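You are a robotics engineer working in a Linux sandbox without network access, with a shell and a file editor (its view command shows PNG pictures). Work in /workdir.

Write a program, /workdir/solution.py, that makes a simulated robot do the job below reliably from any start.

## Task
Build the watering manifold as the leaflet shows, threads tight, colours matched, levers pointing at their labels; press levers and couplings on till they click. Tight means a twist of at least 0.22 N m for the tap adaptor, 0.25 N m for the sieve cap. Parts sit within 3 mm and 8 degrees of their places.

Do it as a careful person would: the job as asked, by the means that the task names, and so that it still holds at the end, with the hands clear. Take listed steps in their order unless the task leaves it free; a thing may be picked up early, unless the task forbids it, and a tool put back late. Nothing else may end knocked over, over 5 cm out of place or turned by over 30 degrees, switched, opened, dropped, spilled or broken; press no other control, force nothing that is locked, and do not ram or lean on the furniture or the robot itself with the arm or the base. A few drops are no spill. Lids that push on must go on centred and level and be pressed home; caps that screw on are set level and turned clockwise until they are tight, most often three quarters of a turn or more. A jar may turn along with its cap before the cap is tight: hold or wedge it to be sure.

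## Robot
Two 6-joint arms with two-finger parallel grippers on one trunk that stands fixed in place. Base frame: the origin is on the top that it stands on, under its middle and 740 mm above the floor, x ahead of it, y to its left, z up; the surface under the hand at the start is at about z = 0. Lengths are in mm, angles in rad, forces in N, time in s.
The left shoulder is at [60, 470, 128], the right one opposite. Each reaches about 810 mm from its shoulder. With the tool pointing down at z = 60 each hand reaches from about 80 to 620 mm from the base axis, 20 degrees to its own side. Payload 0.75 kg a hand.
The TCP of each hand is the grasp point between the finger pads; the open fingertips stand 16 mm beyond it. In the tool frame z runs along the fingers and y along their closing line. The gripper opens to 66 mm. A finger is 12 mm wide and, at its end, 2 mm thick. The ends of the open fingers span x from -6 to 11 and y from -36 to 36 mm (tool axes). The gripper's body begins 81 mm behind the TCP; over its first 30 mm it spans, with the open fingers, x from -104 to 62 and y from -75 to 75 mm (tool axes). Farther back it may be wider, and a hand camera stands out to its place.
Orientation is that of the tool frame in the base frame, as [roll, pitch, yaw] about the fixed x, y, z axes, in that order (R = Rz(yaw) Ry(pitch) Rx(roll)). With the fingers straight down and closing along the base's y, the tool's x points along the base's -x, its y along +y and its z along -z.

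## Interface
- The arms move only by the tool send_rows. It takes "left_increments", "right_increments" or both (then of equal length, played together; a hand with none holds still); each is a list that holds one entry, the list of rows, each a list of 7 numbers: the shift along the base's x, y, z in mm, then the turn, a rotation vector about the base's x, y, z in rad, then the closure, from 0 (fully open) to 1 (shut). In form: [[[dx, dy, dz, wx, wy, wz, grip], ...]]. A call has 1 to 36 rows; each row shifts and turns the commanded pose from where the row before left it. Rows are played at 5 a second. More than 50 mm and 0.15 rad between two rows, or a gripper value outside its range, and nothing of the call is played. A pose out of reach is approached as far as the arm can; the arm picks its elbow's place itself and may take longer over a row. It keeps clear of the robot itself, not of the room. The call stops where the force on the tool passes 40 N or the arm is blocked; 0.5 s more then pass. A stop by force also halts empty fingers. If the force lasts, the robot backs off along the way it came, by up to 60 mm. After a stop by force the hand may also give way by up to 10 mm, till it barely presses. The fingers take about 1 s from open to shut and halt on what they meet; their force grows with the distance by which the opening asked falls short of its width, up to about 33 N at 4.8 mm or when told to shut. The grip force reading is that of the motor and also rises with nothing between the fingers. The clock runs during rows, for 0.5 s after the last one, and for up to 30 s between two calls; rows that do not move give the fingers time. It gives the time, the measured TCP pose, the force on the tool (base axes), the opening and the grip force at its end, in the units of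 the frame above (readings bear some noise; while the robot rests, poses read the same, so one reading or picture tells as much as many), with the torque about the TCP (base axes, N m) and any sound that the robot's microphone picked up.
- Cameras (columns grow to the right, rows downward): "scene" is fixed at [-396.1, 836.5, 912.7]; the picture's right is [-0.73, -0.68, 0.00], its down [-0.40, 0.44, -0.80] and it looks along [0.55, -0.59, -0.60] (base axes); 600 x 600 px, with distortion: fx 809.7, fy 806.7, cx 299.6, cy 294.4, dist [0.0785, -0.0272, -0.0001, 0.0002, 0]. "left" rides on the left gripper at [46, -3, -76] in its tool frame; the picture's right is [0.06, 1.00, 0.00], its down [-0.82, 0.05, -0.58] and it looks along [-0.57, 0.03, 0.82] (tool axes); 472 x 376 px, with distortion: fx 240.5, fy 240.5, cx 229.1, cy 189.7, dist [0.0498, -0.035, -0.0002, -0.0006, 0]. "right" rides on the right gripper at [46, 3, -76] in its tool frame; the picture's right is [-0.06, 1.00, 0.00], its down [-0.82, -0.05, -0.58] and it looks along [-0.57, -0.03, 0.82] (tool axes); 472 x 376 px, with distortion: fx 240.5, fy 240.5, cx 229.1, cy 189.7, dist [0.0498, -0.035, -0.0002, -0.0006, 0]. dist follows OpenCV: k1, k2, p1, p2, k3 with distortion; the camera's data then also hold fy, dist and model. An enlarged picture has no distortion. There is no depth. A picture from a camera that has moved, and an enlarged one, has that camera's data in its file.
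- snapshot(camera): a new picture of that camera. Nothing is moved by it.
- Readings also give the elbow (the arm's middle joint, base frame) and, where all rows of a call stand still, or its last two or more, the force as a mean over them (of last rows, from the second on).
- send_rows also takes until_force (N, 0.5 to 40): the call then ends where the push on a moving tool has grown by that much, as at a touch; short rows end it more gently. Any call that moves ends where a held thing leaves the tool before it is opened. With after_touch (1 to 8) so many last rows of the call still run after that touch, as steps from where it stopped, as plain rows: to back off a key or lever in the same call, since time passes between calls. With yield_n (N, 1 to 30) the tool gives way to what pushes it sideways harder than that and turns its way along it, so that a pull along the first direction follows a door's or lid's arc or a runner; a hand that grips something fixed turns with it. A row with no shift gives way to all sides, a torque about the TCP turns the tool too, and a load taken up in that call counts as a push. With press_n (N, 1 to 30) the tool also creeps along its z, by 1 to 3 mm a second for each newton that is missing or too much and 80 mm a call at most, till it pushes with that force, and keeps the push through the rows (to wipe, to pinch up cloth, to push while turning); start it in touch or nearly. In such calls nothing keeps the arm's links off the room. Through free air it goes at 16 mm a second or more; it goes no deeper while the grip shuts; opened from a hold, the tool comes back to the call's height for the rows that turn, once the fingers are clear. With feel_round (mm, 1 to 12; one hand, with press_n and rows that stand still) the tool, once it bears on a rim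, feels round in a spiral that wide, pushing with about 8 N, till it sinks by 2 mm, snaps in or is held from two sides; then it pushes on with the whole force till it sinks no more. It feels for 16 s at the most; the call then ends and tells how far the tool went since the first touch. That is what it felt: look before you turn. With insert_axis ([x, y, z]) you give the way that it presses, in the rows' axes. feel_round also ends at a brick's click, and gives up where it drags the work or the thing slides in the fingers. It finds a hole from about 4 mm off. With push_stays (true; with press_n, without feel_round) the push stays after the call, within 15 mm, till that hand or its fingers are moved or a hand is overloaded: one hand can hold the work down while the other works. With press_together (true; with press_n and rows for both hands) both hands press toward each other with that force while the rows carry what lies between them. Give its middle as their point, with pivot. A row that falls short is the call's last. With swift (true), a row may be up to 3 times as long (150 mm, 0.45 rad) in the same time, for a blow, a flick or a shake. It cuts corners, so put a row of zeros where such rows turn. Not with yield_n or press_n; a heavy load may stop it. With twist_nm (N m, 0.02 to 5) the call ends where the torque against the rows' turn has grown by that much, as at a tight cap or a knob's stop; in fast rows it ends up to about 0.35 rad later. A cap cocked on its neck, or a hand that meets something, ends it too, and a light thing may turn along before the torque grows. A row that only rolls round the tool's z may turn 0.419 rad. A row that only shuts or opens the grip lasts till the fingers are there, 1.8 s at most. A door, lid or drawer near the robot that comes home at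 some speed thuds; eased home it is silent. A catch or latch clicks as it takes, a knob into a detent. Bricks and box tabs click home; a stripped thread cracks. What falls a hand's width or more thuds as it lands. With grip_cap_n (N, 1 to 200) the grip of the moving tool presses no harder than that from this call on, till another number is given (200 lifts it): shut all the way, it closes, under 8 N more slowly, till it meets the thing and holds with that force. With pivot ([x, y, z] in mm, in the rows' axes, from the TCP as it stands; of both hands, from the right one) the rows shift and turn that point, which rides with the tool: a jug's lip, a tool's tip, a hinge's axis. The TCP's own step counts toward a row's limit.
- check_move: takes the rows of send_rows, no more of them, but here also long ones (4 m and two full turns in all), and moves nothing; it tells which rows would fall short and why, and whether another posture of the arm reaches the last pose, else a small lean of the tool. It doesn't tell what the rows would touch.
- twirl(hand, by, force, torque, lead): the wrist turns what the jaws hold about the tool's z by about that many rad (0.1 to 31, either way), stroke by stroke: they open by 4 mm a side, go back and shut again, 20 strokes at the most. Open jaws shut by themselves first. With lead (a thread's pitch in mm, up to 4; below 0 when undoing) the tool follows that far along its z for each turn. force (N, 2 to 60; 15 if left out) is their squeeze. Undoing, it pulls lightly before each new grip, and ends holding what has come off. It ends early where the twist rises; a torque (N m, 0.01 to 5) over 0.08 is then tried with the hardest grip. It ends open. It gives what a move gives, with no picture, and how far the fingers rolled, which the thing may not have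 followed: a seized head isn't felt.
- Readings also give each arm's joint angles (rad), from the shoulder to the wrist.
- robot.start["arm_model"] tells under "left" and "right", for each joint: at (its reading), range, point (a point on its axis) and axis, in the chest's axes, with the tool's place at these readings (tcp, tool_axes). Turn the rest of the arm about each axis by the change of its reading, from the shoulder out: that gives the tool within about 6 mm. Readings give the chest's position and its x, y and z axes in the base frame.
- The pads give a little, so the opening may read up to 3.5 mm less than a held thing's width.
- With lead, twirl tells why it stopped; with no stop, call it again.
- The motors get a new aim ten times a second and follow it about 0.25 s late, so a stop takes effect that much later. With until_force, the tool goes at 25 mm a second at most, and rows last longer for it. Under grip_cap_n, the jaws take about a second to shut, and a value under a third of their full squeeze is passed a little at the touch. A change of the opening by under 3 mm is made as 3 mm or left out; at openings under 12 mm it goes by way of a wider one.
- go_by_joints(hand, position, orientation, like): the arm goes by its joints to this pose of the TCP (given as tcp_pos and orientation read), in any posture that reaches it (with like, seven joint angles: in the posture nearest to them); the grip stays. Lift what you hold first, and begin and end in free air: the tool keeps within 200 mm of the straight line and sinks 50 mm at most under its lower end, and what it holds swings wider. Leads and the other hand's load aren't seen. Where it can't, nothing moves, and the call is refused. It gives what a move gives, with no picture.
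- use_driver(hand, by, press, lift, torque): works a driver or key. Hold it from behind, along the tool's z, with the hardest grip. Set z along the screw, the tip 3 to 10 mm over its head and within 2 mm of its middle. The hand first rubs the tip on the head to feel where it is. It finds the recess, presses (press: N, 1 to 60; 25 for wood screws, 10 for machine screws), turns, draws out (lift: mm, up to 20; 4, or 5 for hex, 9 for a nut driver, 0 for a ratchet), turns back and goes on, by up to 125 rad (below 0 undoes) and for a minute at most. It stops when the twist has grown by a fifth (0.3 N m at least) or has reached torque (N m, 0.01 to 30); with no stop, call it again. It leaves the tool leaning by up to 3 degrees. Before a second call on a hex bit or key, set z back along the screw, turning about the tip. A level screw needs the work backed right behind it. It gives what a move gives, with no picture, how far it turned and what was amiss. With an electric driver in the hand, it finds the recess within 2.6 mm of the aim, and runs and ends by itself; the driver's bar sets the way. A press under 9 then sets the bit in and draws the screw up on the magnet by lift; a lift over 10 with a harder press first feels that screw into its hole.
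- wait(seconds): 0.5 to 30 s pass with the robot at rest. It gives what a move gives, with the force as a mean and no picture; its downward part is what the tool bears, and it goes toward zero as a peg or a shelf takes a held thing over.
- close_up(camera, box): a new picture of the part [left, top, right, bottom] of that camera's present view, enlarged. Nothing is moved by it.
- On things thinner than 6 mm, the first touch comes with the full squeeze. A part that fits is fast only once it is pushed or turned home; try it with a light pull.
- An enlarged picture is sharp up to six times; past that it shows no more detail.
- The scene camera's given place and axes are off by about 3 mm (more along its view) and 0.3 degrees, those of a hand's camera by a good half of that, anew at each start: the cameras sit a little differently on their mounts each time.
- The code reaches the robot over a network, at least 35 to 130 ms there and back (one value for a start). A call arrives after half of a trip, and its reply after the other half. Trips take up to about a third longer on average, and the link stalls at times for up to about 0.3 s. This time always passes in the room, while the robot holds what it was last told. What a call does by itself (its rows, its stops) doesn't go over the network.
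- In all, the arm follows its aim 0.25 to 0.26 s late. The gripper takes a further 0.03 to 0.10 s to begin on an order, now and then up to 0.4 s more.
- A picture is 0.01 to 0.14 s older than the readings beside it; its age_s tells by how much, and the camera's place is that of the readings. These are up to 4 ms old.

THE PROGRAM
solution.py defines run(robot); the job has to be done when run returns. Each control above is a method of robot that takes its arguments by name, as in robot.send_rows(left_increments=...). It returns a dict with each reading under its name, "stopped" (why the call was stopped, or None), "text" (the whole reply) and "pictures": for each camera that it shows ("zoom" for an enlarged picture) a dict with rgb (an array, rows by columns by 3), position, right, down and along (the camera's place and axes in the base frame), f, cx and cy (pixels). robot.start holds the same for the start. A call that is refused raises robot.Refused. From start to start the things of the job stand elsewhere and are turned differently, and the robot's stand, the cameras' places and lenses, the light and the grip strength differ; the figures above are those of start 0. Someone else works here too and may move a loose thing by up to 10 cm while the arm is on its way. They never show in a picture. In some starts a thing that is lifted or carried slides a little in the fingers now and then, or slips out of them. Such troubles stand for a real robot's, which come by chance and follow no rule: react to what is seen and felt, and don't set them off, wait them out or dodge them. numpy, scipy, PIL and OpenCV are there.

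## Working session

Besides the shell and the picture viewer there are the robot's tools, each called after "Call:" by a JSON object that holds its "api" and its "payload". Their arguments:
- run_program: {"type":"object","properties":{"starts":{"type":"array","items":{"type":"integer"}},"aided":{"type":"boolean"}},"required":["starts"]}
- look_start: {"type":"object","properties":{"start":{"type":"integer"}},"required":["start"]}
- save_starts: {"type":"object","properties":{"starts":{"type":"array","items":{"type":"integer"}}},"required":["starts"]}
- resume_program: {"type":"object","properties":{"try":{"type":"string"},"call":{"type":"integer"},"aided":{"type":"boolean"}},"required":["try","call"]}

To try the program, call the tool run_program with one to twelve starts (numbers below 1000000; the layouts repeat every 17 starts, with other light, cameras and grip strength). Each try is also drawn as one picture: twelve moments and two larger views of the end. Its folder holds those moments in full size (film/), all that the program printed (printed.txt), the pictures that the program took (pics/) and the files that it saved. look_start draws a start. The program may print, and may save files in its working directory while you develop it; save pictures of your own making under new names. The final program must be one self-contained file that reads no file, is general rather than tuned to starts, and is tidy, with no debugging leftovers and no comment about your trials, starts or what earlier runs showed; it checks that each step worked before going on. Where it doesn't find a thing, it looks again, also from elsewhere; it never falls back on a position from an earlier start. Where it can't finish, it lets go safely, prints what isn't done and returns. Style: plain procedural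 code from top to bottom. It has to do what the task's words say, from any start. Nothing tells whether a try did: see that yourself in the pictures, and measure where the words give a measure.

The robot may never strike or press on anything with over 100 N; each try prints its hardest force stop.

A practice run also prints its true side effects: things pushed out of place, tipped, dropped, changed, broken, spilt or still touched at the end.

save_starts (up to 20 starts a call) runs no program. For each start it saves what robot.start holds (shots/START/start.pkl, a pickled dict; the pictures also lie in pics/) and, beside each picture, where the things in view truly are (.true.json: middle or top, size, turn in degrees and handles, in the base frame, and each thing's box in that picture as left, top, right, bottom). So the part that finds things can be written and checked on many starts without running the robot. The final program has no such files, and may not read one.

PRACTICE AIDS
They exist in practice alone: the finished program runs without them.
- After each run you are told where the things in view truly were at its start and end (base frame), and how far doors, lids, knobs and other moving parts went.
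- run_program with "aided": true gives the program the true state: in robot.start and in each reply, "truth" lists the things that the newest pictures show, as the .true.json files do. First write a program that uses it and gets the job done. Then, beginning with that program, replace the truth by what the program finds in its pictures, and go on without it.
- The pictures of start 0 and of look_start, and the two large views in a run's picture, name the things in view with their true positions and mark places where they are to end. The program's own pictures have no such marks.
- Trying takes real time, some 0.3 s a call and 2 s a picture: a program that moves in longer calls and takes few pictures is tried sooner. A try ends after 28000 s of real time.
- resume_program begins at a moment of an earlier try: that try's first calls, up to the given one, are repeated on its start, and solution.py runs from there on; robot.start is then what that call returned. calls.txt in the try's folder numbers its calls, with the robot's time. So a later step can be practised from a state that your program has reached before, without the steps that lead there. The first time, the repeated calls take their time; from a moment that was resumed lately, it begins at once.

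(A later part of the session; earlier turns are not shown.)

```bash
cd /workdir; cat src/a_head.py src/b_shapes.py src/c_vision.py
```

```text
"""Builds the watering manifold of the leaflet: sieve, cap, valves, adaptors, levers, couplings.

Lengths are in mm and angles in rad. A pose is a 4 x 4 matrix in the base frame. Everything is found
by fitting simple solid models to the pictures; the board also serves to calibrate the two arms.
"""
from types import SimpleNamespace

import cv2
import numpy as np
from scipy.optimize import least_squares
from scipy.spatial import ConvexHull
from scipy.spatial.transform import Rotation

HANDS = ("left", "right")
SIDE = {"left": 1, "right": -1}
OTHER = {"left": "right", "right": "left"}
COLOURS = ("red", "yellow", "blue", "orange")
X, Y, Z = np.eye(3)
DOWN = np.diag([-1.0, 1.0, -1.0])


# ---------------------------------------------------------------- poses

def turn(vector):
    return cv2.Rodrigues(np.asarray(vector, float))[0]


def turn_of(matrix):
    return Rotation.from_matrix(matrix[:3, :3]).as_rotvec()


def pose(place=(0, 0, 0), axes=np.eye(3)):
    matrix = np.eye(4)
    matrix[:3, :3], matrix[:3, 3] = axes, place
    return matrix


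def inverse(matrix):
    return pose(-matrix[:3, :3].T @ matrix[:3, 3], matrix[:3, :3].T)


def apply(matrix, points):
    return np.asarray(points, float) @ matrix[:3, :3].T + matrix[:3, 3]


def shifted(matrix, shift):
    return pose(matrix[:3, 3] + shift, matrix[:3, :3])


def heading(vector):
    return np.arctan2(vector[1], vector[0])


def length(vector):
    return float(np.linalg.norm(vector))


def unit(vectors):
    return vectors / np.maximum(np.linalg.norm(vectors, axis=-1, keepdims=True), 1e-9)


def wrapped(angle):
    return (angle + np.pi) % (2 * np.pi) - np.pi


def solid(colour, points):
    """A convex body: its corners, and its faces as planes."""
    points = np.array(points, float)
    planes = np.unique(ConvexHull(points).equations.round(4), axis=0)
    middle = (points.min(0) + points.max(0)) / 2
    return {"colour": colour, "points": points, "planes": planes, "middle": middle,
            "radius": np.linalg.norm(points - middle, axis=1).max()}


def turned(colour, profile, x=0.0, y=0.0, sides=40):
    """A round body about z from (height, radius) pairs."""
    angles = np.arange(sides) * 2 * np.pi / sides
    return solid(colour, [(x + r * np.cos(a), y + r * np.sin(a), z) for z, r in profile for a in angles])


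def block(colour, low, high, rounding=0.0):
    """A box, with its edges rounded."""
    low, high = np.array(low) + rounding, np.array(high) - rounding
    arc = unit(np.array([(i, j, 3 - i - j) for i in range(4) for j in range(4 - i)], float)) if rounding else np.zeros((1, 3))
    signs = [np.array((i, j, k)) for i in (-1, 1) for j in (-1, 1) for k in (-1, 1)]
    return solid(colour, np.vstack([np.where(s > 0, high, low) + rounding * s * arc for s in signs]))



# ---------------------------------------------------------------- what the things look like

# Hue range (degrees) and strength ramp of the coloured materials; brightness range of the neutral ones.
HUES = {"red": (-28, 20, 0.45, 0.65), "orange": (-67, -30, 0.55, 0.75), "yellow": (-102, -70, 0.62, 0.85),
        "blue": (110, 165, 0.25, 0.45), "green": (-170, -112, 0.12, 0.3), "brass": (-95, -50, 0.25, 0.5),
        "clay": (-50, -15, 0.5, 0.65)}
SHADES = {"white": (0.95, 9), "grey": (0.3, 2.2), "black": (0, 0.8), "plain": (0, 9)}

# The board's frame lies on the table under the middle of the four outlets, with y toward the sieve.
OUTLET_Y = dict(zip(COLOURS, (97.5, 32.5, -32.5, -97.5)))
SOCKET_Y, STEM_X, LABEL_X = 177.5, -65.0, -105.0
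PLATE_TOP, DISC_TOP, STEM_TOP, NECK_TOP, SOCKET_TOP = 11.0, 32.6, 43.0, 63.3, 80.3


def board_solids():
    solids = [block("board", (-114.8, -137.1, 0.5), (39, 221.7, PLATE_TOP)),
              block("green", (-19.4, -122.2, 10.2), (19.4, 201.2, 46.8), 7.5),
              block("unknown", (-19.4, -122.2, PLATE_TOP), (19.4, 201.2, 16)),
              turned("unknown", [(PLATE_TOP, 22), (18, 22)], 0, SOCKET_Y, 16),
              turned("green", [(PLATE_TOP, 21.1), (SOCKET_TOP, 22.4)], 0, SOCKET_Y),
              turned("bore", [(SOCKET_TOP, 16.2), (SOCKET_TOP + 0.05, 16.2)], 0, SOCKET_Y),
              block("unknown", (-13, 200, 15), (13, 236, 41), 7)]
    for colour, y in OUTLET_Y.items():
        stem = [(DISC_TOP, 3.3), (STEM_TOP - 1, 3.3), (STEM_TOP, 2.3)]
        solids += [block(colour, (LABEL_X - 8, y - 28, PLATE_TOP), (LABEL_X + 8, y + 28, PLATE_TOP + 0.1)),
                   turned("green", [(40, 13.4), (NECK_TOP, 13.4)], 0, y),
                   turned("bore", [(NECK_TOP, 8.43), (NECK_TOP + 0.05, 8.43)], 0, y),
                   block("green", (STEM_X, y - 9.7, 9.7), (0, y + 9.7, 30), 8.8),
                   turned("green", [(PLATE_TOP, 13.6), (DISC_TOP, 13.6)], STEM_X, y),
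                   solid("brass", [(STEM_X + i * r, y + j * r, z) for z, r in stem for i in (-1, 1) for j in (-1, 1)])]
    return solids + [turned("grey", [(PLATE_TOP, 3.85), (PLATE_TOP + 0.6, 3.85)], x, y, 16)
                     for x in (29.4, -79.8) for y in (212.3, -128.7)]


def part_solids(kind, colour):
    """A part as it sits on the manifold, with the origin in the middle of its underside."""
    if kind == "sieve":
        return [turned("black", [(0, 14.3), (1.2, 15.5), (5.3, 15.5)]), turned("mesh", [(5.3, 14.8), (40.7, 14.8)]),
                turned("black", [(40.7, 15.5), (44.8, 15.5), (46.2, 14.1)])]
    if kind == "cap":
        return [turned("black", [(0, 27.2), (24.3, 27.2), (26.7, 24.8)])]
    if kind == "valve":
        return [turned("black", [(0, 7), (0.8, 7.8), (14, 7.8)]), turned("white", [(14, 10.45), (22.1, 10.45), (23, 9.55)]),
                turned("black", [(23, 4.8), (23.2, 4.8)])]
    if kind == "adaptor":
        return [turned("grey", [(0, 18.75), (22.2, 18.75), (23, 18)]), turned("grey", [(23, 7.7), (41, 7.7), (43.1, 5.6)]),
                turned("black", [(43.1, 3.8), (43.2, 3.8)])]
    if kind == "lever":
        return [block(colour, (-10, -10, 0), (10, 10, 16), 1.3), block(colour, (-36, -6, 0.3), (-8, 6, 16.2), 3)]
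    return [turned(colour, [(0, 14.5), (0.6, 15.1), (21.5, 15.1), (22.1, 14.5)]),
            turned(colour, [(22.1, 12), (34.9, 12), (36.1, 10.8)]), turned("black", [(36.1, 5.3), (45, 5.55), (50, 4.3)])]


def finger_solids(opening):
    """The fingers as they hide things from the hand's camera, in the tool's frame."""
    sections = [(17, -7, 7.5, 3.5), (-70, -22, 26, 35)]
    return [solid("unknown", [(x, side * (opening / 2 + y), z) for z, back, front, thick in sections
                              for x in (back, front) for y in (-1, thick)]) for side in (-1, 1)]


def hand_points(opening):
    """Points all over the fingers and the gripper's body, in the tool's frame."""
    fingers = [(x * (6.5 + 0.18 * back), side * (opening / 2 + y * (2 + 0.36 * back)), 16 - back)
               for back in (0, 8, 18, 30, 45, 62, 80) for x in (-1, 0, 1) for y in (0, 1) for side in (-1, 1)]
    body = [(x, y, z) for x in np.linspace(-104, 62, 7) for y in np.linspace(-75, 75, 7) for z in (-81, -130)]
    return np.array(fingers + body + [(x, y, -200) for x in (-50, 50) for y in (-50, 50)])


BOARD = board_solids()
LEAFLET = [solid("unknown", [(x, y, z) for x, z in ((0, 0), (148, 264), (200, 0)) for y in (-211, 211)])]
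POT = [turned("unknown", [(0, 54), (137, 79)], sides=16)]
TRAY = [block("unknown", (-160, -108, 0), (160, 108, 52))]
POST = [turned("unknown", [(0, 58), (110, 58)], sides=16), turned("unknown", [(110, 35), (260, 35)], -35, sides=8)]
ARM_FOOT = [turned("unknown", [(0, 108), (12, 108)], -10, sides=16), turned("unknown", [(0, 70), (150, 60)], sides=16)]

# Spots of plain colour by which the large things are recognised.
BOARD_MARKS = {"green": [(0, y, 47) for y in range(-110, 160, 12)]
               + [(x, y, 31) for x in (-70, -55, -40) for y in OUTLET_Y.values()],
               **{colour: [(LABEL_X, y + step, PLATE_TOP) for step in range(-24, 25, 8)] for colour, y in OUTLET_Y.items()}}
LEAFLET_MARKS = {"white": [(0.49 * up, y, 0.87 * up) for up in (8, 25, 100, 170, 240, 290) for y in range(-200, 201, 25)]}
TRAY_MARKS = {"green": [(x, y, 50) for x in range(-156, 157, 39) for y in range(-104, 105, 26)]}
POT_MARKS = {"clay": [(r * np.cos(a), r * np.sin(a), z) for z, r in ((15, 48), (70, 60), (130, 72))
                      for a in np.arange(12) * np.pi / 6]}

# ---------------------------------------------------------------- pictures

def make_view(picture, level=110.0):
    """A picture without distortion, with the camera's pose and the colour measures of its pixels."""
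    rgb = picture["rgb"].astype(np.float32)
    logs = np.log(cv2.GaussianBlur(rgb, (0, 0), 1.0) + 4)
    warm, cool = logs[..., 0] - logs[..., 1], logs[..., 2] - logs[..., 1]
    light = np.exp(logs).mean(2)
    wood = (warm > 0.13) & (warm < 0.36) & (cool > -0.33) & (cool < -0.13) & (light > 45)
    if wood.mean() > 0.12:
        level = float(np.median(light[wood]))
        warm -= np.clip(np.median(warm[wood]) - 0.23, -0.07, 0.07)
        cool -= np.clip(np.median(cool[wood]) + 0.24, -0.07, 0.07)
    axes = np.array([picture["right"], picture["down"], picture["along"]]).T
    return {"rgb": rgb, "level": level, "light": light / level, "warm": warm, "cool": cool, "maps": {},
            "camera": pose(picture["position"], Rotation.from_matrix(axes).as_matrix()),
            "f": picture["f"], "centre": np.array([picture["cx"], picture["cy"]]),
            "size": np.array(rgb.shape[1::-1])}


def ramp(values, zero, one):
    return np.clip((values - zero) / (one - zero), 0, 1)


def likeness(view, colour):
    """How much each pixel looks like a material, from 0 to 1."""
    if colour not in view["maps"]:
        warm, cool, light = view["warm"], view["cool"], view["light"]
        strength, hue = np.hypot(warm, cool), np.degrees(np.arctan2(cool, warm))
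        if colour in HUES:
            low, high, weak, strong = HUES[colour]
            result = ramp(hue, low - 5, low + 3) * ramp(hue, high + 5, high - 3) * ramp(strength, weak, strong)
        elif colour in SHADES:
            low, high = SHADES[colour]
            result = np.maximum(ramp(0.7 * (warm - cool), 0.28, 0.17) * ramp(strength, 0.42, 0.28),
                                ramp(light, 0.36, 0.24) * ramp(strength, 0.7, 0.5))
            result *= ramp(light, 0.8 * low - 0.01, 1.15 * low) * ramp(light, 1.25 * high, 0.9 * high)
        elif colour == "mesh":
            result = ramp(light, 0.35, 0.55) * ramp(strength, 0.55, 0.4)
        elif colour == "bore":
            result = ramp(warm, 0.05, -0.1) * ramp(np.log(light), np.log(0.9), np.log(0.2))
        elif colour == "board":
            result = ramp(cool, -0.3, -0.4) * ramp(cool, -0.8, -0.65) * ramp(warm, 0.03, 0.13) * ramp(warm, 0.48, 0.38)
        else:
            result = ramp(0.7 * (warm - cool), 0.14, 0.25) * ramp(strength, 0.6, 0.48) * ramp(warm, 0.02, 0.1)
        view["maps"][colour] = result.astype(np.float32)
    return view["maps"][colour]


def project(view, points):
    local = apply(inverse(view["camera"]), points)
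    return local[..., :2] / np.maximum(local[..., 2:], 1.0) * view["f"] + view["centre"]


def rays(view, pixels):
    flat = (np.asarray(pixels, float) - view["centre"]) / view["f"]
    return unit(np.concatenate([flat, np.ones_like(flat[..., :1])], -1)) @ view["camera"][:3, :3].T


def on_plane(view, pixels, height):
    eye, ways = view["camera"][:3, 3], rays(view, pixels)
    return eye + ways * ((height - eye[2]) / np.minimum(ways[..., 2:], -1e-3))


def sample(image, pixels):
    pixels = np.asarray(pixels, np.float32).reshape(len(pixels), -1, 2)
    return cv2.remap(image, pixels[..., 0], pixels[..., 1], cv2.INTER_LINEAR, borderMode=cv2.BORDER_REPLICATE)


def cast(view, pixels, bodies):
    """The first solid of the bodies, (solids, pose) each, behind each pixel: its number (or -1) and distance."""
    ways = rays(view, pixels)
    first, depth, number = np.full(len(ways), -1), np.full(len(ways), 1e6), -1
    for solids, place in bodies:
        eye, local = apply(inverse(place), view["camera"][:3, 3]), ways @ place[:3, :3]
        for part in solids:
            number += 1
            toward = part["middle"] - eye
            near = np.flatnonzero(toward @ toward - np.maximum(local @ toward, 0) ** 2 < part["radius"] ** 2)
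            if len(near):
                normals = part["planes"][:, :3]
                slopes = local[near] @ normals.T
                steps = -(normals @ eye + part["planes"][:, 3]) / np.where(abs(slopes) < 1e-9, 1e-9, slopes)
                enter = np.where(slopes <= -1e-9, steps, 0).max(1)
                hit = (enter < np.where(slopes > -1e-9, steps, 1e6).min(1)) & (enter < depth[near])
                first[near[hit]], depth[near[hit]] = number, enter[hit]
    return first, depth


def outline(view, solids, place, others, spacing=6.0):
    """Points on those outlines of a body's solids that should show as a change of colour."""
    points, normals, owners = [], [], []
    eye, ahead = view["camera"][:3, 3], view["camera"][:3, 2]
    for number, part in enumerate(solids):
        corners = apply(place, part["points"])
        corners = corners[(corners - eye) @ ahead > 12]
        if part["colour"] in ("unknown", "mesh") or len(corners) < 4:
            continue
        flat = project(view, corners)
        if (flat.max(0) < 0).any() or (flat.min(0) > view["size"]).any():
            continue
        ring = cv2.convexHull(flat.astype(np.float32), returnPoints=False)[:, 0]
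        ring = np.append(ring, ring[0])
        sides = np.diff(flat[ring], axis=0)
        along = np.append(0, np.cumsum(np.linalg.norm(sides, axis=1)))
        count = int(np.clip(along[-1] / spacing, 8, 160))
        where = np.interp((np.arange(count) + 0.5) * along[-1] / count, along, np.arange(len(ring)))
        side = np.minimum(where.astype(int), len(sides) - 1)
        share = (where - side)[:, None]
        points.append(corners[ring[side]] * (1 - share) + corners[ring[side + 1]] * share)
        normals.append(unit(sides[side] @ [[0, -1], [1, 0]]))
        owners.append(np.full(count, number))
    if not points:
        return np.zeros((0, 3)), np.zeros((0, 2)), np.zeros(0, str), np.zeros(0, int)
    points, normals, owners = np.vstack(points), np.vstack(normals), np.concatenate(owners)
    pixels = project(view, points)
    keep = ((pixels > 5) & (pixels < view["size"] - 6)).all(1)
    points, normals, owners, pixels = points[keep], normals[keep], owners[keep], pixels[keep]
    bodies = [(solids, place)] + list(others)
    colours = np.array([part["colour"] for body in bodies for part in body[0]] + ["wood"])
    first, depth = cast(view, np.vstack([pixels + step * normals for step in (-0.7, -2.5, 0.7, 3.0)]), bodies)
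    first, depth = first.reshape(4, -1), depth.reshape(4, -1)
    own = colours[owners]
    keep = (first[0] == owners) & (colours[first[1]] == own)
    for outside in (2, 3):
        keep &= (colours[first[outside]] != own) & (colours[first[outside]] != "unknown")
    keep &= depth[2] > np.linalg.norm(points - eye, axis=1) - 2.5
    return points[keep], normals[keep], own[keep], owners[keep]


def edge_scores(view, pixels, normals, colours, offsets, gap=2.0):
    """How plainly each outline point's colour ends there, with the point moved by each of its offsets."""
    scores = np.zeros(offsets.shape[:2], np.float32)
    for colour in np.unique(colours):
        rows = colours == colour
        image = likeness(view, colour)
        if gap > 2:
            image = cv2.GaussianBlur(image, (0, 0), gap / 2)
        spots, step = pixels[rows, None] + offsets[rows], gap * normals[rows, None]
        scores[rows] = (sample(image, spots - step) - sample(image, spots + step)) * (2.0 if colour == "bore" else 1.0)
    return scores


def best_shift(view, points, normals, colours, reach, finest=1.0):
    """The shift of an outline in the picture that suits it best, and how well it then suits."""
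    pixels, shift, score = project(view, points), np.zeros(2), 0.0
    while True:
        step = max(reach / 8, finest)
        grid = shift + step * np.mgrid[-8:9, -8:9].reshape(2, -1).T
        scores = edge_scores(view, pixels, normals, colours, np.broadcast_to(grid, (len(pixels), len(grid), 2)),
                             max(2.0, step)).mean(0)
        shift, score = grid[scores.argmax()], scores.max()
        if step == finest:
            return shift, score
        reach = 1.5 * step


def find_edges(view, pixels, normals, colours, reach):
    """How far outward each outline point lies from the picture's edge, and whether it has one."""
    steps = np.arange(-reach, reach + 0.1, 0.5)
    scores = edge_scores(view, pixels, normals, colours, normals[:, None] * steps[None, :, None])
    scores = cv2.blur(scores, (3, 1))
    best = (scores * (1 - 0.35 * (steps / reach) ** 2)).argmax(1)
    offsets, strength = steps[best], scores[np.arange(len(best)), best]
    across = np.arange(-3.5, 3.6, 0.5)
    for _ in range(2):
        line = pixels[:, None] + normals[:, None] * (offsets[:, None] + across)[..., None]
        profile = sum(sample(view["rgb"], line + k * (normals @ [[0, 1], [-1, 0]])[:, None]) for k in (-2, -1, 0, 1, 2)) / 5
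        inside, outside = profile[:, :3].mean(1), profile[:, -3:].mean(1)
        change = inside - outside
        share = ((profile[:, 3:-3] - outside[:, None]) * change[:, None]).sum(2) / ((change ** 2).sum(1)[:, None] + 1)
        offsets = offsets + np.clip(np.clip(share, -0.2, 1.2).sum(1) * 0.5 - 2.25, -1.5, 1.5)
    return offsets, (strength > 0.25) & (np.linalg.norm(change, axis=1) > 9)


def fit(view, solids, start, others, spread, about=None, reach=6.0):
    """Moves a body from its expected pose till its outline lies on the picture's edges.

    spread tells how far it may shift along and turn about the axes of the pose `about`, and reach how far
    off it may be in the picture. Returns the pose, the share of the outline that was met, and what the
    picture tells of the six freedoms (an information matrix).
    """
    about = start if about is None else about
    spread, state = np.maximum(spread, 1e-5), np.zeros(6)
    place, share, information = start, 0.0, np.zeros((6, 6))
    for span in [reach] * (reach > 6) + [wide for wide in (14.0, 9.0) if wide < reach] + [6.0, 4.0, 3.0, 2.0]:
        whole = span == reach > 6
        points, normals, colours, _ = outline(view, solids, place, others)
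        if len(points) < 12:
            return place, 0.0, np.zeros((6, 6))
        pixels, local = project(view, points), apply(inverse(place), points)
        if whole:
            offsets, found = normals @ best_shift(view, points, normals, colours, span)[0], np.ones(len(points), bool)
        else:
            offsets, found = find_edges(view, pixels, normals, colours, span)
        goal = (pixels * normals).sum(1) + offsets
        for _ in range(5):
            def misses(values):
                moved = about @ pose(values[:3], turn(values[3:])) @ inverse(about) @ start
                return (project(view, apply(moved, local)) * normals).sum(1) - goal
            miss = misses(state)
            slopes = np.array([misses(state + step) - miss for step in np.eye(6) * 1e-4]).T / 1e-4
            weights = found / (1 + (miss / (span / 3.5)) ** 2) ** 2 * 3 / min(span, 12) ** 2
            information = slopes.T @ (slopes * weights[:, None])
            state = state - np.linalg.solve(information + np.diag(spread ** -2.0),
                                            slopes.T @ (weights * miss) + state / spread ** 2)
        place = about @ pose(state[:3], turn(state[3:])) @ inverse(about) @ start
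        share = float((found & (abs(misses(state)) < 1.5)).mean())
    return place, share, information
```

```bash
cd /workdir; cat src/d_arms.py
```

```text
# ---------------------------------------------------------------- the arms

JOINT_AXES = (Z, Y, Y, Z, Y, Z)
LINKS = np.array([(0, 0, 0), (60, 0, 300), (0, 0, 0), (0, 0, 300), (0, 0, 0), (0, 0, 200)], float)
LOWEST = np.array([-2.6, -1.6, 0.5, -2.0, 0.35, -2.85])
HIGHEST = np.array([2.6, 1.17, 2.75, 2.0, 2.15, 2.85])
# How far each joint's aim must lead it before it moves, how far it droops, and its stiffness (N mm a rad).
FRICTION = np.array([1.5, 8.0, 5.5, 2.5, 2.0, 2.5]) * 1e-3
DROOP = np.array([0, -12, 8, 0, -15, 0]) * 1e-3
STIFFNESS = np.array([43, 265, 227, 10, 37, 10]) * 1e3


class Trouble(Exception):
    """A step did not go as it should."""


def make_arm(robot, hand):
    chest = pose(robot.start["chest position"], np.transpose(robot.start["chest axes"]))
    arm = SimpleNamespace(hand=hand, shoulder=apply(chest, robot.start["arm_model"][hand]["point"][1]),
                          errors=np.zeros(13), slack=np.zeros(6), opening=66.0, load=None)
    read(arm, robot.start)
    arm.first_reading = arm.reading
    return arm


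def read(arm, reply):
    arm.reading = pose(reply[arm.hand + "_tcp_pos"],
                       Rotation.from_euler("xyz", reply[arm.hand + "_orientation"]).as_matrix())
    arm.joints = angles(arm, arm.reading)
    arm.width, arm.force = reply[arm.hand + "_grip_width"], np.array(reply[arm.hand + "_ft_force"])


def links(arm, joints):
    """The tool's pose at these joint angles, and how each joint shifts the tool."""
    place, points, axes = pose(arm.shoulder), [], []
    for angle, axis, link in zip(joints, JOINT_AXES, LINKS):
        points.append(place[:3, 3])
        axes.append(place[:3, :3] @ axis)
        place = place @ pose(axes=turn(axis * angle)) @ pose(link)
    return place, np.cross(axes, place[:3, 3] - points)


def tool_pose(arm, joints=None, errors=None):
    """Where the tool truly is: errors holds the joints' offsets, the camera's on its mount, and the height's."""
    joints, errors = arm.joints if joints is None else joints, arm.errors if errors is None else errors
    return shifted(links(arm, joints + errors[:6])[0], errors[12] * Z)


def mount(errors):
    return pose(errors[6:9], turn(errors[9:12]))


def angles(arm, tool):
    """The joint angles for a pose of the tool, with the elbow up."""
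    wrist = apply(tool, -LINKS[5]) - arm.shoulder
    upper, lower, crook = length(LINKS[1]), length(LINKS[3]), np.arctan2(LINKS[1, 0], LINKS[1, 2])
    bend = np.arccos(np.clip((wrist @ wrist - upper ** 2 - lower ** 2) / (2 * upper * lower), -1, 1))
    slope = np.arctan2(length(wrist[:2]), wrist[2]) - np.arctan2(lower * np.sin(bend), upper + lower * np.cos(bend))
    rest = turn(-Y * (slope + bend)) @ turn(-Z * heading(wrist)) @ tool[:3, :3]
    return np.array([heading(wrist), slope - crook, bend + crook, heading(rest[:, 2]),
                     np.arccos(np.clip(rest[2, 2], -1, 1)), np.arctan2(rest[2, 1], -rest[2, 0])])


def joints_for(arm, tool):
    """The joint readings at which the tool truly has this pose."""
    return angles(arm, shifted(tool, -arm.errors[12] * Z)) - arm.errors[:6]


def reachable(arm, tool, margin=0.0):
    joints = joints_for(arm, tool)
    return bool(((joints > LOWEST + margin) & (joints < HIGHEST - margin)).all())


def send(job, arm, aims, touching, **stops):
    """Leads the motors' aim through these joint angles, a row for each."""
    rows, marks = [], []
    last = arm.joints + arm.slack
    for aim in aims:
        here, there = links(arm, last + DROOP)[0], links(arm, aim + DROOP)[0]
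        step = np.append(there[:3, 3] - here[:3, 3], turn_of(there[:3, :3] @ here[:3, :3].T))
        count = int(max(length(step[:3]) / 48, length(step[3:]) / 0.145)) + 1
        rows += [(step / count).tolist() + [float(1 - arm.opening / 66)]] * count
        marks += list(np.linspace(last, aim, count + 1)[1:])
        last = aim
    for first in range(0, len(rows), 36):
        reply = job.robot.send_rows(**{arm.hand + "_increments": [rows[first:first + 36]]}, **stops)
        read(arm, reply)
        if reply["stopped"]:
            arm.slack = np.zeros(6)
            raise Trouble(f"the {arm.hand} arm stopped: {reply['stopped']}")
        lead = marks[min(first + 36, len(rows)) - 1] - arm.joints
        arm.slack = lead if touching else np.clip(lead, -FRICTION, FRICTION)
    return reply


def follow(job, arm, path, touching=False):
    """Moves the tool through these poses, each joint's aim leading it by what its friction takes."""
    joints, slack, aims = arm.joints, np.clip(arm.slack, -FRICTION, FRICTION), []
    for tool in path:
        change = joints_for(arm, tool) - joints
        moving = abs(change) > 6e-4
        joints, slack = joints + change * moving, np.where(moving, np.sign(change) * FRICTION, slack)
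        aims.append(joints + slack)
    return send(job, arm, aims, touching)


def blend(first, second, share):
    axes = turn(share * turn_of(second[:3, :3] @ first[:3, :3].T)) @ first[:3, :3]
    return pose(first[:3, 3] + share * (second[:3, 3] - first[:3, 3]), axes)


def paced(corners, pace):
    """Poses along straight legs through the corners, starting and ending gently, at most pace mm apart."""
    legs = [max(length(b[:3, 3] - a[:3, 3]) / pace, length(turn_of(b[:3, :3] @ a[:3, :3].T)) / 0.12, 1e-6)
            for a, b in zip(corners, corners[1:])]
    count = int(sum(legs) + 2.2)
    speeds = np.minimum(np.minimum(np.arange(count) + 1, count - np.arange(count)) / 3, 1) * np.ones(count)
    places = np.interp(np.cumsum(speeds) / speeds.sum() * sum(legs), np.append(0, np.cumsum(legs)), range(len(corners)))
    starts = np.minimum(places.astype(int), len(legs) - 1)
    return [blend(corners[i], corners[i + 1], place - i) for i, place in zip(starts, places)]


def move(job, arm, goal, pace=20.0, touching=False):
    return follow(job, arm, paced([tool_pose(arm), goal], pace), touching)


def settle(job, arm, goal, across=0.6, upward=1.2):
    """Brings the tool to a pose in free air, in ever smaller steps till it is there."""
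    for _ in range(6):
        miss = goal[:3, 3] - tool_pose(arm)[:3, 3]
        if length(miss[:2]) < across and abs(miss[2]) < upward:
            return
        move(job, arm, goal)


def bearing(arm, tool, force):
    """The motors' aim with which the tool, held up at this pose, pushes down with this force."""
    joints = joints_for(arm, tool)
    give = links(arm, joints)[1] @ (-force * Z) / STIFFNESS
    return joints + give + np.clip(give * 4, -FRICTION, FRICTION)


def set_opening(job, arm, opening, touching=False):
    arm.opening = float(np.clip(opening, 0, 66))
    send(job, arm, [arm.joints + arm.slack], touching)


def gap(points, bodies, limit=40.0):
    """How far these points keep from the bodies, (solids, pose) each; below 0 where they are inside one."""
    for solids, place in bodies:
        local = apply(inverse(place), points)
        middles, radii = np.array([part["middle"] for part in solids]), np.array([part["radius"] for part in solids])
        near = np.linalg.norm(local - middles[:, None], axis=2) < radii[:, None] + max(limit, 0)
        for number in np.flatnonzero(near.any(1)):
            planes = solids[number]["planes"]
            limit = min(limit, (local[near[number]] @ planes[:, :3].T + planes[:, 3]).max(1).min())
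    return limit


def bodies_of(job, *without):
    """All that stands on the table, but for these parts and those in the hands."""
    skipped = list(without) + [arm.load for arm in job.arms.values()]
    parts = [(part.solids, part.place) for part in job.parts if not any(part is other for other in skipped)]
    return parts + list(job.fixtures.values())


def swing(arm, start, goal, height, radius):
    """The corners of a way that rises to a height, draws in to a radius about the shoulder and swings over."""
    ends = []
    for end in (start, goal):
        out = (end[:3, 3] - arm.shoulder) * [1, 1, 0]
        high = shifted(end, Z * max(height - end[2, 3], 0))
        ends.append((high, shifted(high, -unit(out) * max(length(out) - radius, 0))))
    joints = [joints_for(arm, inner) for _, inner in ends]
    polar = [np.array([heading(out), length(out[:2]), out[2]]) for out in (inner[:3, 3] - arm.shoulder for _, inner in ends)]
    arc = []
    for share in np.linspace(0, 1, int(max(abs(joints[1] - joints[0]) / [0.12, 0.25, 0.25, 0.4, 0.4, 0.4])) + 2):
        angle, out, up = polar[0] + share * (polar[1] - polar[0])
        axes = tool_pose(arm, joints[0] + share * (joints[1] - joints[0]))[:3, :3]
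        arc.append(pose(arm.shoulder + [out * np.cos(angle), out * np.sin(angle), up], axes))
    return [start, ends[0][0]] + arc + [ends[1][0], goal]


def travel(job, arm, goal):
    """Takes the hand, with what it holds, to a pose by the lowest and most direct way that is clear."""
    points, bodies, start = hand_points(arm.width), bodies_of(job), tool_pose(arm)
    if arm.load:
        points = np.vstack([points] + [apply(arm.load.in_hand, part["points"][::5]) for part in arm.load.solids])
    enough = min(25, gap(apply(start, points), bodies) - 2, gap(apply(goal, points), bodies) - 2)
    best, best_gap = None, -np.inf
    for height, radius in [(h, r) for h in (110, 150, 190, 230) for r in (900, 480, 400, 320)] + [(320, 400)]:
        corners = swing(arm, start, goal, height, radius)
        if all(reachable(arm, corner, -0.1) for corner in corners[1:]):
            room = gap(np.vstack([apply(tool, points) for tool in paced(corners, 30)]), bodies, 25)
            if room > best_gap:
                best, best_gap = corners, room
            if room >= enough:
                break
    if best is None or best_gap < min(0, enough):
        raise Trouble(f"no clear way for the {arm.hand} arm")
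    follow(job, arm, paced(best, 36))


def park(job, arm):
    goal = pose(arm.shoulder * [1, 1, 0] + [250, 0, 280], DOWN)
    if length(goal[:3, 3] - tool_pose(arm)[:3, 3]) > 30:
        travel(job, arm, goal)


def take_turn(job, hand):
    """The arm that is to work next, with the other one out of its way."""
    park(job, job.arms[OTHER[hand]])
    return job.arms[hand]
```

```bash
cd /workdir; cat src/e_find.py
```

```text
# ---------------------------------------------------------------- finding the board and calibrating the arms

# Views of the board for the calibration: turn about the vertical, lean about x and y, distance.
CALIBRATION_VIEWS = [(0, 0, 0, 300), (0, 0, 0, 215), (0.7, 0, 0, 220), (1.4, 0, 0, 230), (1.1, 0.3, 0.1, 240),
                     (0.2, -0.3, -0.3, 230), (-0.6, 0.25, -0.2, 230), (-1.4, 0, 0, 225), (-1.0, -0.25, 0.15, 290),
                     (-0.1, 0.1, 0.25, 230)]


def picture(job, camera, box=None):
    """A view from a camera, placed by the calibration. Its "hand" holds what that camera's hand hides."""
    height, width = job.robot.start["pictures"][camera]["rgb"].shape[:2]
    box = [0, 0, width, height] if box is None else box
    view = make_view(job.robot.close_up(camera=camera, box=box)["pictures"]["zoom"], job.levels.get(camera, 110.0))
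    view["name"], view["hand"], job.levels[camera] = camera, [], view["level"]
    if camera in job.arms:
        arm = job.arms[camera]
        view["eye"] = tool_pose(arm) @ mount(arm.errors)
        view["camera"] = view["eye"] @ inverse(arm.reading) @ view["camera"]
        view["hand"] = [(finger_solids(arm.width), tool_pose(arm))]
    return view


def zoom(job, camera, middle, radius):
    """An enlarged view of what lies within a radius of a point, or None where that is out of the camera's sight."""
    data = job.robot.start["pictures"][camera]
    lens = pose(data["position"], np.transpose([data["right"], data["down"], data["along"]]))
    if camera in job.arms:
        arm = job.arms[camera]
        lens = tool_pose(arm) @ mount(arm.errors) @ inverse(arm.first_reading) @ lens
    local, size = apply(inverse(lens), middle), np.array(data["rgb"].shape[1::-1])
    spot = local[:2] / max(local[2], 1) * data["f"] + [data["cx"], data["cy"]]
    if local[2] < 20 or (spot < 0).any() or (spot > size).any():
        return None
    half = size / 2 * np.clip(2 * data["f"] * radius * length(local) / local[2] ** 2 / size[1], 1 / 6, 1)
    spot = np.clip(spot, half, size - half)
    return picture(job, camera, [int(round(value)) for value in (*(spot - half), *(spot + half))])


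def cover(view, bodies, margin=0):
    """The pixels of a view that these bodies cover."""
    mask = np.zeros(view["size"][::-1], np.uint8)
    for solids, place in bodies:
        for part in solids:
            corners = apply(place, part["points"])
            corners = corners[apply(inverse(view["camera"]), corners)[:, 2] > 5]
            if len(corners) > 2:
                cv2.fillConvexPoly(mask, cv2.convexHull(np.clip(project(view, corners), -2e4, 2e4).astype(np.int32)), 1)
    return cv2.dilate(mask, np.ones((2 * margin + 1,) * 2, np.uint8)) > 0


def locate(views, marks, xs, ys, yaws, known=()):
    """The pose on the table at which a thing's marks lie best on their colours, and how well they do."""
    grid = np.stack(np.meshgrid(xs, ys, [0.0]), -1).reshape(-1, 1, 3)
    scores = np.zeros((len(yaws), len(grid)))
    for view in views:
        hidden = cover(view, view["hand"] + list(known))
        for colour, spots in marks.items():
            image = cv2.GaussianBlur(np.where(hidden, 0, likeness(view, colour) - 0.3).astype(np.float32), (0, 0), 2.5)
            image[[0, -1]], image[:, [0, -1]] = 0, 0
            for number, yaw in enumerate(yaws):
                scores[number] += sample(image, project(view, grid + np.array(spots) @ turn(Z * yaw).T)).sum(1)
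    number, cell = np.unravel_index(scores.argmax(), scores.shape)
    return pose(grid[cell, 0], turn(Z * yaws[number])), scores.max() / sum(len(spots) for spots in marks.values())


def calibrate(job):
    """Finds the board's pose and the arms' errors that best explain all sightings of the board."""
    board = job.fixtures["board"][1]
    arm_spread = [0.02, 0.01, 0.01, 0.04, 0.03, 0.06, 2, 2, 2, 0.004, 0.004, 0.004, 3]
    spread = np.array([100, 100, 0.5] + 2 * arm_spread)

    def misses(values):
        place, result = pose((*values[:2], 0), turn(Z * values[2])), [(values - first * (spread > 0.4) * (np.arange(29) < 3)) / spread]
        for hand, joints, seen, weight in job.sightings:
            errors = values[3:].reshape(2, -1)[HANDS.index(hand)]
            miss = inverse(tool_pose(job.arms[hand], joints, errors) @ mount(errors)) @ place @ inverse(seen)
            result.append(weight @ np.append(miss[:3, 3], turn_of(miss)))
        return np.concatenate(result)

    first = np.concatenate([board[:2, 3], [heading(board[:3, 0])]] + [job.arms[hand].errors for hand in HANDS])
    values = least_squares(misses, first, x_scale=spread, loss="soft_l1", f_scale=3, max_nfev=6).x
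    job.fixtures["board"] = (BOARD, pose((*values[:2], 0), turn(Z * values[2])))
    for hand, errors in zip(HANDS, values[3:].reshape(2, -1)):
        job.arms[hand].errors = errors


def sight_board(job, arm, view):
    """Fits the board in a hand's view and takes that into the calibration."""
    place, share = job.fixtures["board"][1], 0
    for reach in (45, 10, 6):
        place, share, information = fit(view, BOARD, place, view["hand"], [15] * 3 + [0.08] * 3, view["eye"], reach)
    if share < 0.55:
        return False
    doubt = np.linalg.inv(information + 1e-3 * np.eye(6)) + np.diag([0.2] * 3 + [0.001] * 3) ** 2
    job.sightings.append((arm.hand, arm.joints, inverse(view["eye"]) @ place, np.linalg.cholesky(np.linalg.inv(doubt)).T))
    calibrate(job)
    return True


def find_board(job, arm):
    """Looks over the table till the board is in sight, then calibrates this arm on it from several sides."""
    side = SIDE[arm.hand]
    for x, y in ((230, 70), (230, 250), (120, 0), (330, 120), (300, 400)):
        travel(job, arm, pose((x, side * y, 280), DOWN))
        view, known = picture(job, arm.hand), job.fixtures.get("board")
        if not known:
            place, score = locate([view], BOARD_MARKS, np.arange(150, 560, 6), np.arange(-400, 400, 6), np.arange(-0.4, 0.41, 0.05))
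            job.fixtures["board"] = (BOARD, place)
        if sight_board(job, arm, view):
            break
        if not known:
            del job.fixtures["board"]
    else:
        raise Trouble("the board is not to be seen")
    views = []
    for yaw, lean_x, lean_y, distance in CALIBRATION_VIEWS:
        board = job.fixtures["board"][1]
        axes = turn([lean_x, lean_y, 0]) @ turn(Z * yaw) @ DOWN
        goal = pose(apply(board, (-40, 40 + 60 * side, 30)) - axes @ (distance * unit(np.array([-0.3, 0, 1])) + [46, 0, -76]), axes)
        goal[0, 3] = min(goal[0, 3], board[0, 3] - 20)
        for _ in range(8):
            if not reachable(arm, goal, 0.1):
                goal[1, 3] += 20 * side
        if reachable(arm, goal):
            travel(job, arm, goal)
            view = picture(job, arm.hand)
            views += [view] * sight_board(job, arm, view)
    if len(views) < 5:
        raise Trouble(f"the {arm.hand} arm could not be calibrated")
    return views[3:]


def find_bystanders(job, views):
    """The leaflet's stand and the flower pot are tall enough to be in the gripper's way."""
    board = job.fixtures["board"]
    x, y = board[1][:2, 3]
    place, score = locate(views, LEAFLET_MARKS, np.arange(x + 50, x + 330, 8), np.arange(y - 300, y + 300, 10),
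                          np.arange(-0.3, 0.31, 0.04), [board])
    if score > 0.2:
        job.fixtures["leaflet"] = (LEAFLET, place)
    place, score = locate(views, POT_MARKS, np.arange(100, 640, 8), np.arange(-850, 850, 8), [0.0], [board])
    if score > 0.3:
        job.fixtures["pot"] = (POT, place)
    place, score = locate(views, TRAY_MARKS, np.arange(100, 700, 12), np.arange(-900, 900, 12), [-0.15, 0.0, 0.15], [board])
    if score > 0.3:
        job.fixtures["tray"] = (TRAY, place)


# ---------------------------------------------------------------- finding the parts

# How many there are of each part, and the height of its middle as it sits on the manifold.
COUNTS = {("sieve", "plain"): 1, ("cap", "plain"): 1, ("valve", "plain"): 4, ("adaptor", "plain"): 4,
          **{(kind, colour): 1 for kind in ("lever", "coupling") for colour in COLOURS}}
SHAPES = {key: part_solids(*key) for key in COUNTS}


def corners_of(solids):
    return np.vstack([part["points"] for part in solids])


def middle_of(solids, place):
    corners = corners_of(solids)
    return apply(place, (corners.min(0) + corners.max(0)) / 2)


def resting(solids, axes, spot):
    """The pose of a part with these axes that rests on the table with its middle over a spot."""
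    place = pose((0, 0, -(corners_of(solids) @ axes.T)[:, 2].min()), axes)
    return shifted(place, (np.append(spot[:2], 0) - middle_of(solids, place)) * [1, 1, 0])


def postures(kind, fallen):
    """The ways in which a part may be turned as it rests on the table."""
    yaws = [turn(Z * angle) for angle in np.arange(16) * np.pi / 8]
    if kind == "lever":
        return [yaw @ turn(X * roll) for yaw in yaws for roll in ((0, np.pi / 2, -np.pi / 2, np.pi) if fallen else (0,))]
    lying = [yaw @ turn(Y * np.pi / 2) for yaw in yaws] if fallen or kind == "coupling" else []
    return [np.eye(3)] + lying[:8 if kind == "sieve" else 16] + [turn(Y * np.pi)] * (fallen and kind != "sieve")


def agreement(view, solids, place, others):
    """How well the colours inside a body's outline suit it, and how much of it is in plain view."""
    flat = project(view, apply(place, corners_of(solids)))
    pixels = flat.min(0) + np.mgrid[0.02:1:0.04, 0.02:1:0.04].reshape(2, -1).T * np.ptp(flat, axis=0)
    whole = cast(view, pixels, [(solids, place)])[0]
    pixels = pixels[(whole >= 0) & ((pixels > 0) & (pixels < view["size"] - 1)).all(1)]
    first = cast(view, pixels, [(solids, place)] + others)[0]
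    values = np.concatenate([sample(likeness(view, part["colour"]), pixels[first == number])[:, 0]
                             for number, part in enumerate(solids) if (first == number).any()] + [[0]])
    return values.mean(), len(values) / max((whole >= 0).sum(), 1)


def near_to(bodies, point, distance=130):
    return [(solids, place) for solids, place in bodies if len(solids) > 3 or len(solids) == 1 or length(place[:3, 3] - point) < distance]


def match(view, solids, start, others, spread, reach, plain=0.85, about=None):
    """Fits a part from an expected pose. Returns its pose and a score from 0 to 1."""
    about = pose(middle_of(solids, start)) if about is None else about
    place, share, _ = fit(view, solids, start, others, spread, about, reach)
    if 0.2 < share < 0.75:
        place, share, _ = fit(view, solids, place, others, spread, about, 10)
    suits, visible = agreement(view, solids, place, others)
    return place, share * min(suits / 0.8, 1) * min(visible / plain, 1)


def identify(job, view, spot, keys, fallen):
    """The part that best explains what a view shows at a spot: its key, pose and score."""
    others = view["hand"] + near_to(bodies_of(job), spot)
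    reach = 14 * view["f"] / length(spot - view["camera"][:3, 3])
    trials = []
    for key in keys:
        for axes in postures(key[0], fallen):
            start = resting(SHAPES[key], axes, spot)
            start = shifted(start, (on_plane(view, project(view, spot), middle_of(SHAPES[key], start)[2]) - spot) * [1, 1, 0])
            points, normals, colours, _ = outline(view, SHAPES[key], start, others, 10.0)
            if len(points) > 15:
                trials.append((best_shift(view, points, normals, colours, reach, reach / 20)[1], key, start))
    results = [(key, *match(view, SHAPES[key], start, others, [15, 15, 2.5, 0.01, 0.01, 0.3], reach))
               for _, key, start in sorted(trials, key=lambda trial: -trial[0])[:5]]
    return max(results, key=lambda result: result[2], default=(None, None, 0))


def scan(job, camera, fallen=False, around=None):
    """Adds the parts that a camera sees and that are not yet known, all of them or those around a point."""
    view, tried = picture(job, camera), []
    eye = view["camera"][:3, 3]
    for colour in ("plain",) + COLOURS:
        keys = [key for key in COUNTS if key[1] == colour]
        found = True
        while found:
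            found = False
            mask = (likeness(view, colour) > 0.5) & ~cover(view, view["hand"] + bodies_of(job), 2)
            mask = cv2.morphologyEx(mask.astype(np.uint8), cv2.MORPH_OPEN, np.ones((3, 3), np.uint8))
            _, _, stats, centres = cv2.connectedComponentsWithStats(mask)
            for area, centre in zip(stats[1:, cv2.CC_STAT_AREA], centres[1:]):
                spot = on_plane(view, centre, 15)
                way = spot - eye
                size = area * (way @ view["camera"][:3, 2]) ** 3 / length(way) / view["f"] ** 2
                if not (130 < size < 6000 and -60 < spot[0] < 720 and abs(spot[1]) < 760 and way[2] < -0.5 * length(way)):
                    continue
                if any(length(spot - other) < 5 for other in tried) or around is not None and length(spot - around) > 150:
                    continue
                tried.append(spot)
                close = zoom(job, camera, spot, 45)
                key, place, score = identify(job, close, spot, keys, fallen) if close else (None, None, 0)
                if score > 0.55:
                    note_part(job, key, place)
                    found = True
    return view


def note_part(job, key, place):
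    """Keeps a sighting of a part; of one that is there only once, it replaces the earlier one."""
    middle = middle_of(SHAPES[key], place)
    for part in job.parts:
        if part.key == key and not part.fitted and (COUNTS[key] == 1 or length(middle_of(part.solids, part.place) - middle) < 18):
            part.place = place
            return
    job.parts.append(SimpleNamespace(key=key, kind=key[0], solids=SHAPES[key], place=place, fitted=False, in_hand=None))


def missing(job):
    return [key for key, count in COUNTS.items() if sum(part.key == key for part in job.parts) < count]


# Where a hand looks from to survey its side of the table: x, y outward, and its turn outward.
SURVEY_VIEWS = [(200, 60, 0), (310, 170, 0.1), (290, 150, 1.57), (300, 380, 1.57), (400, 400, 0), (240, 200, -2.9), (330, 560, 1.57)]


def survey(job, arm, fallen=False):
    side, views = SIDE[arm.hand], []
    for x, y, yaw in SURVEY_VIEWS:
        goal = pose((x, side * y, 270), turn(Z * side * yaw) @ DOWN)
        if reachable(arm, goal):
            travel(job, arm, goal)
            views.append(scan(job, arm.hand, fallen))
    return views
```

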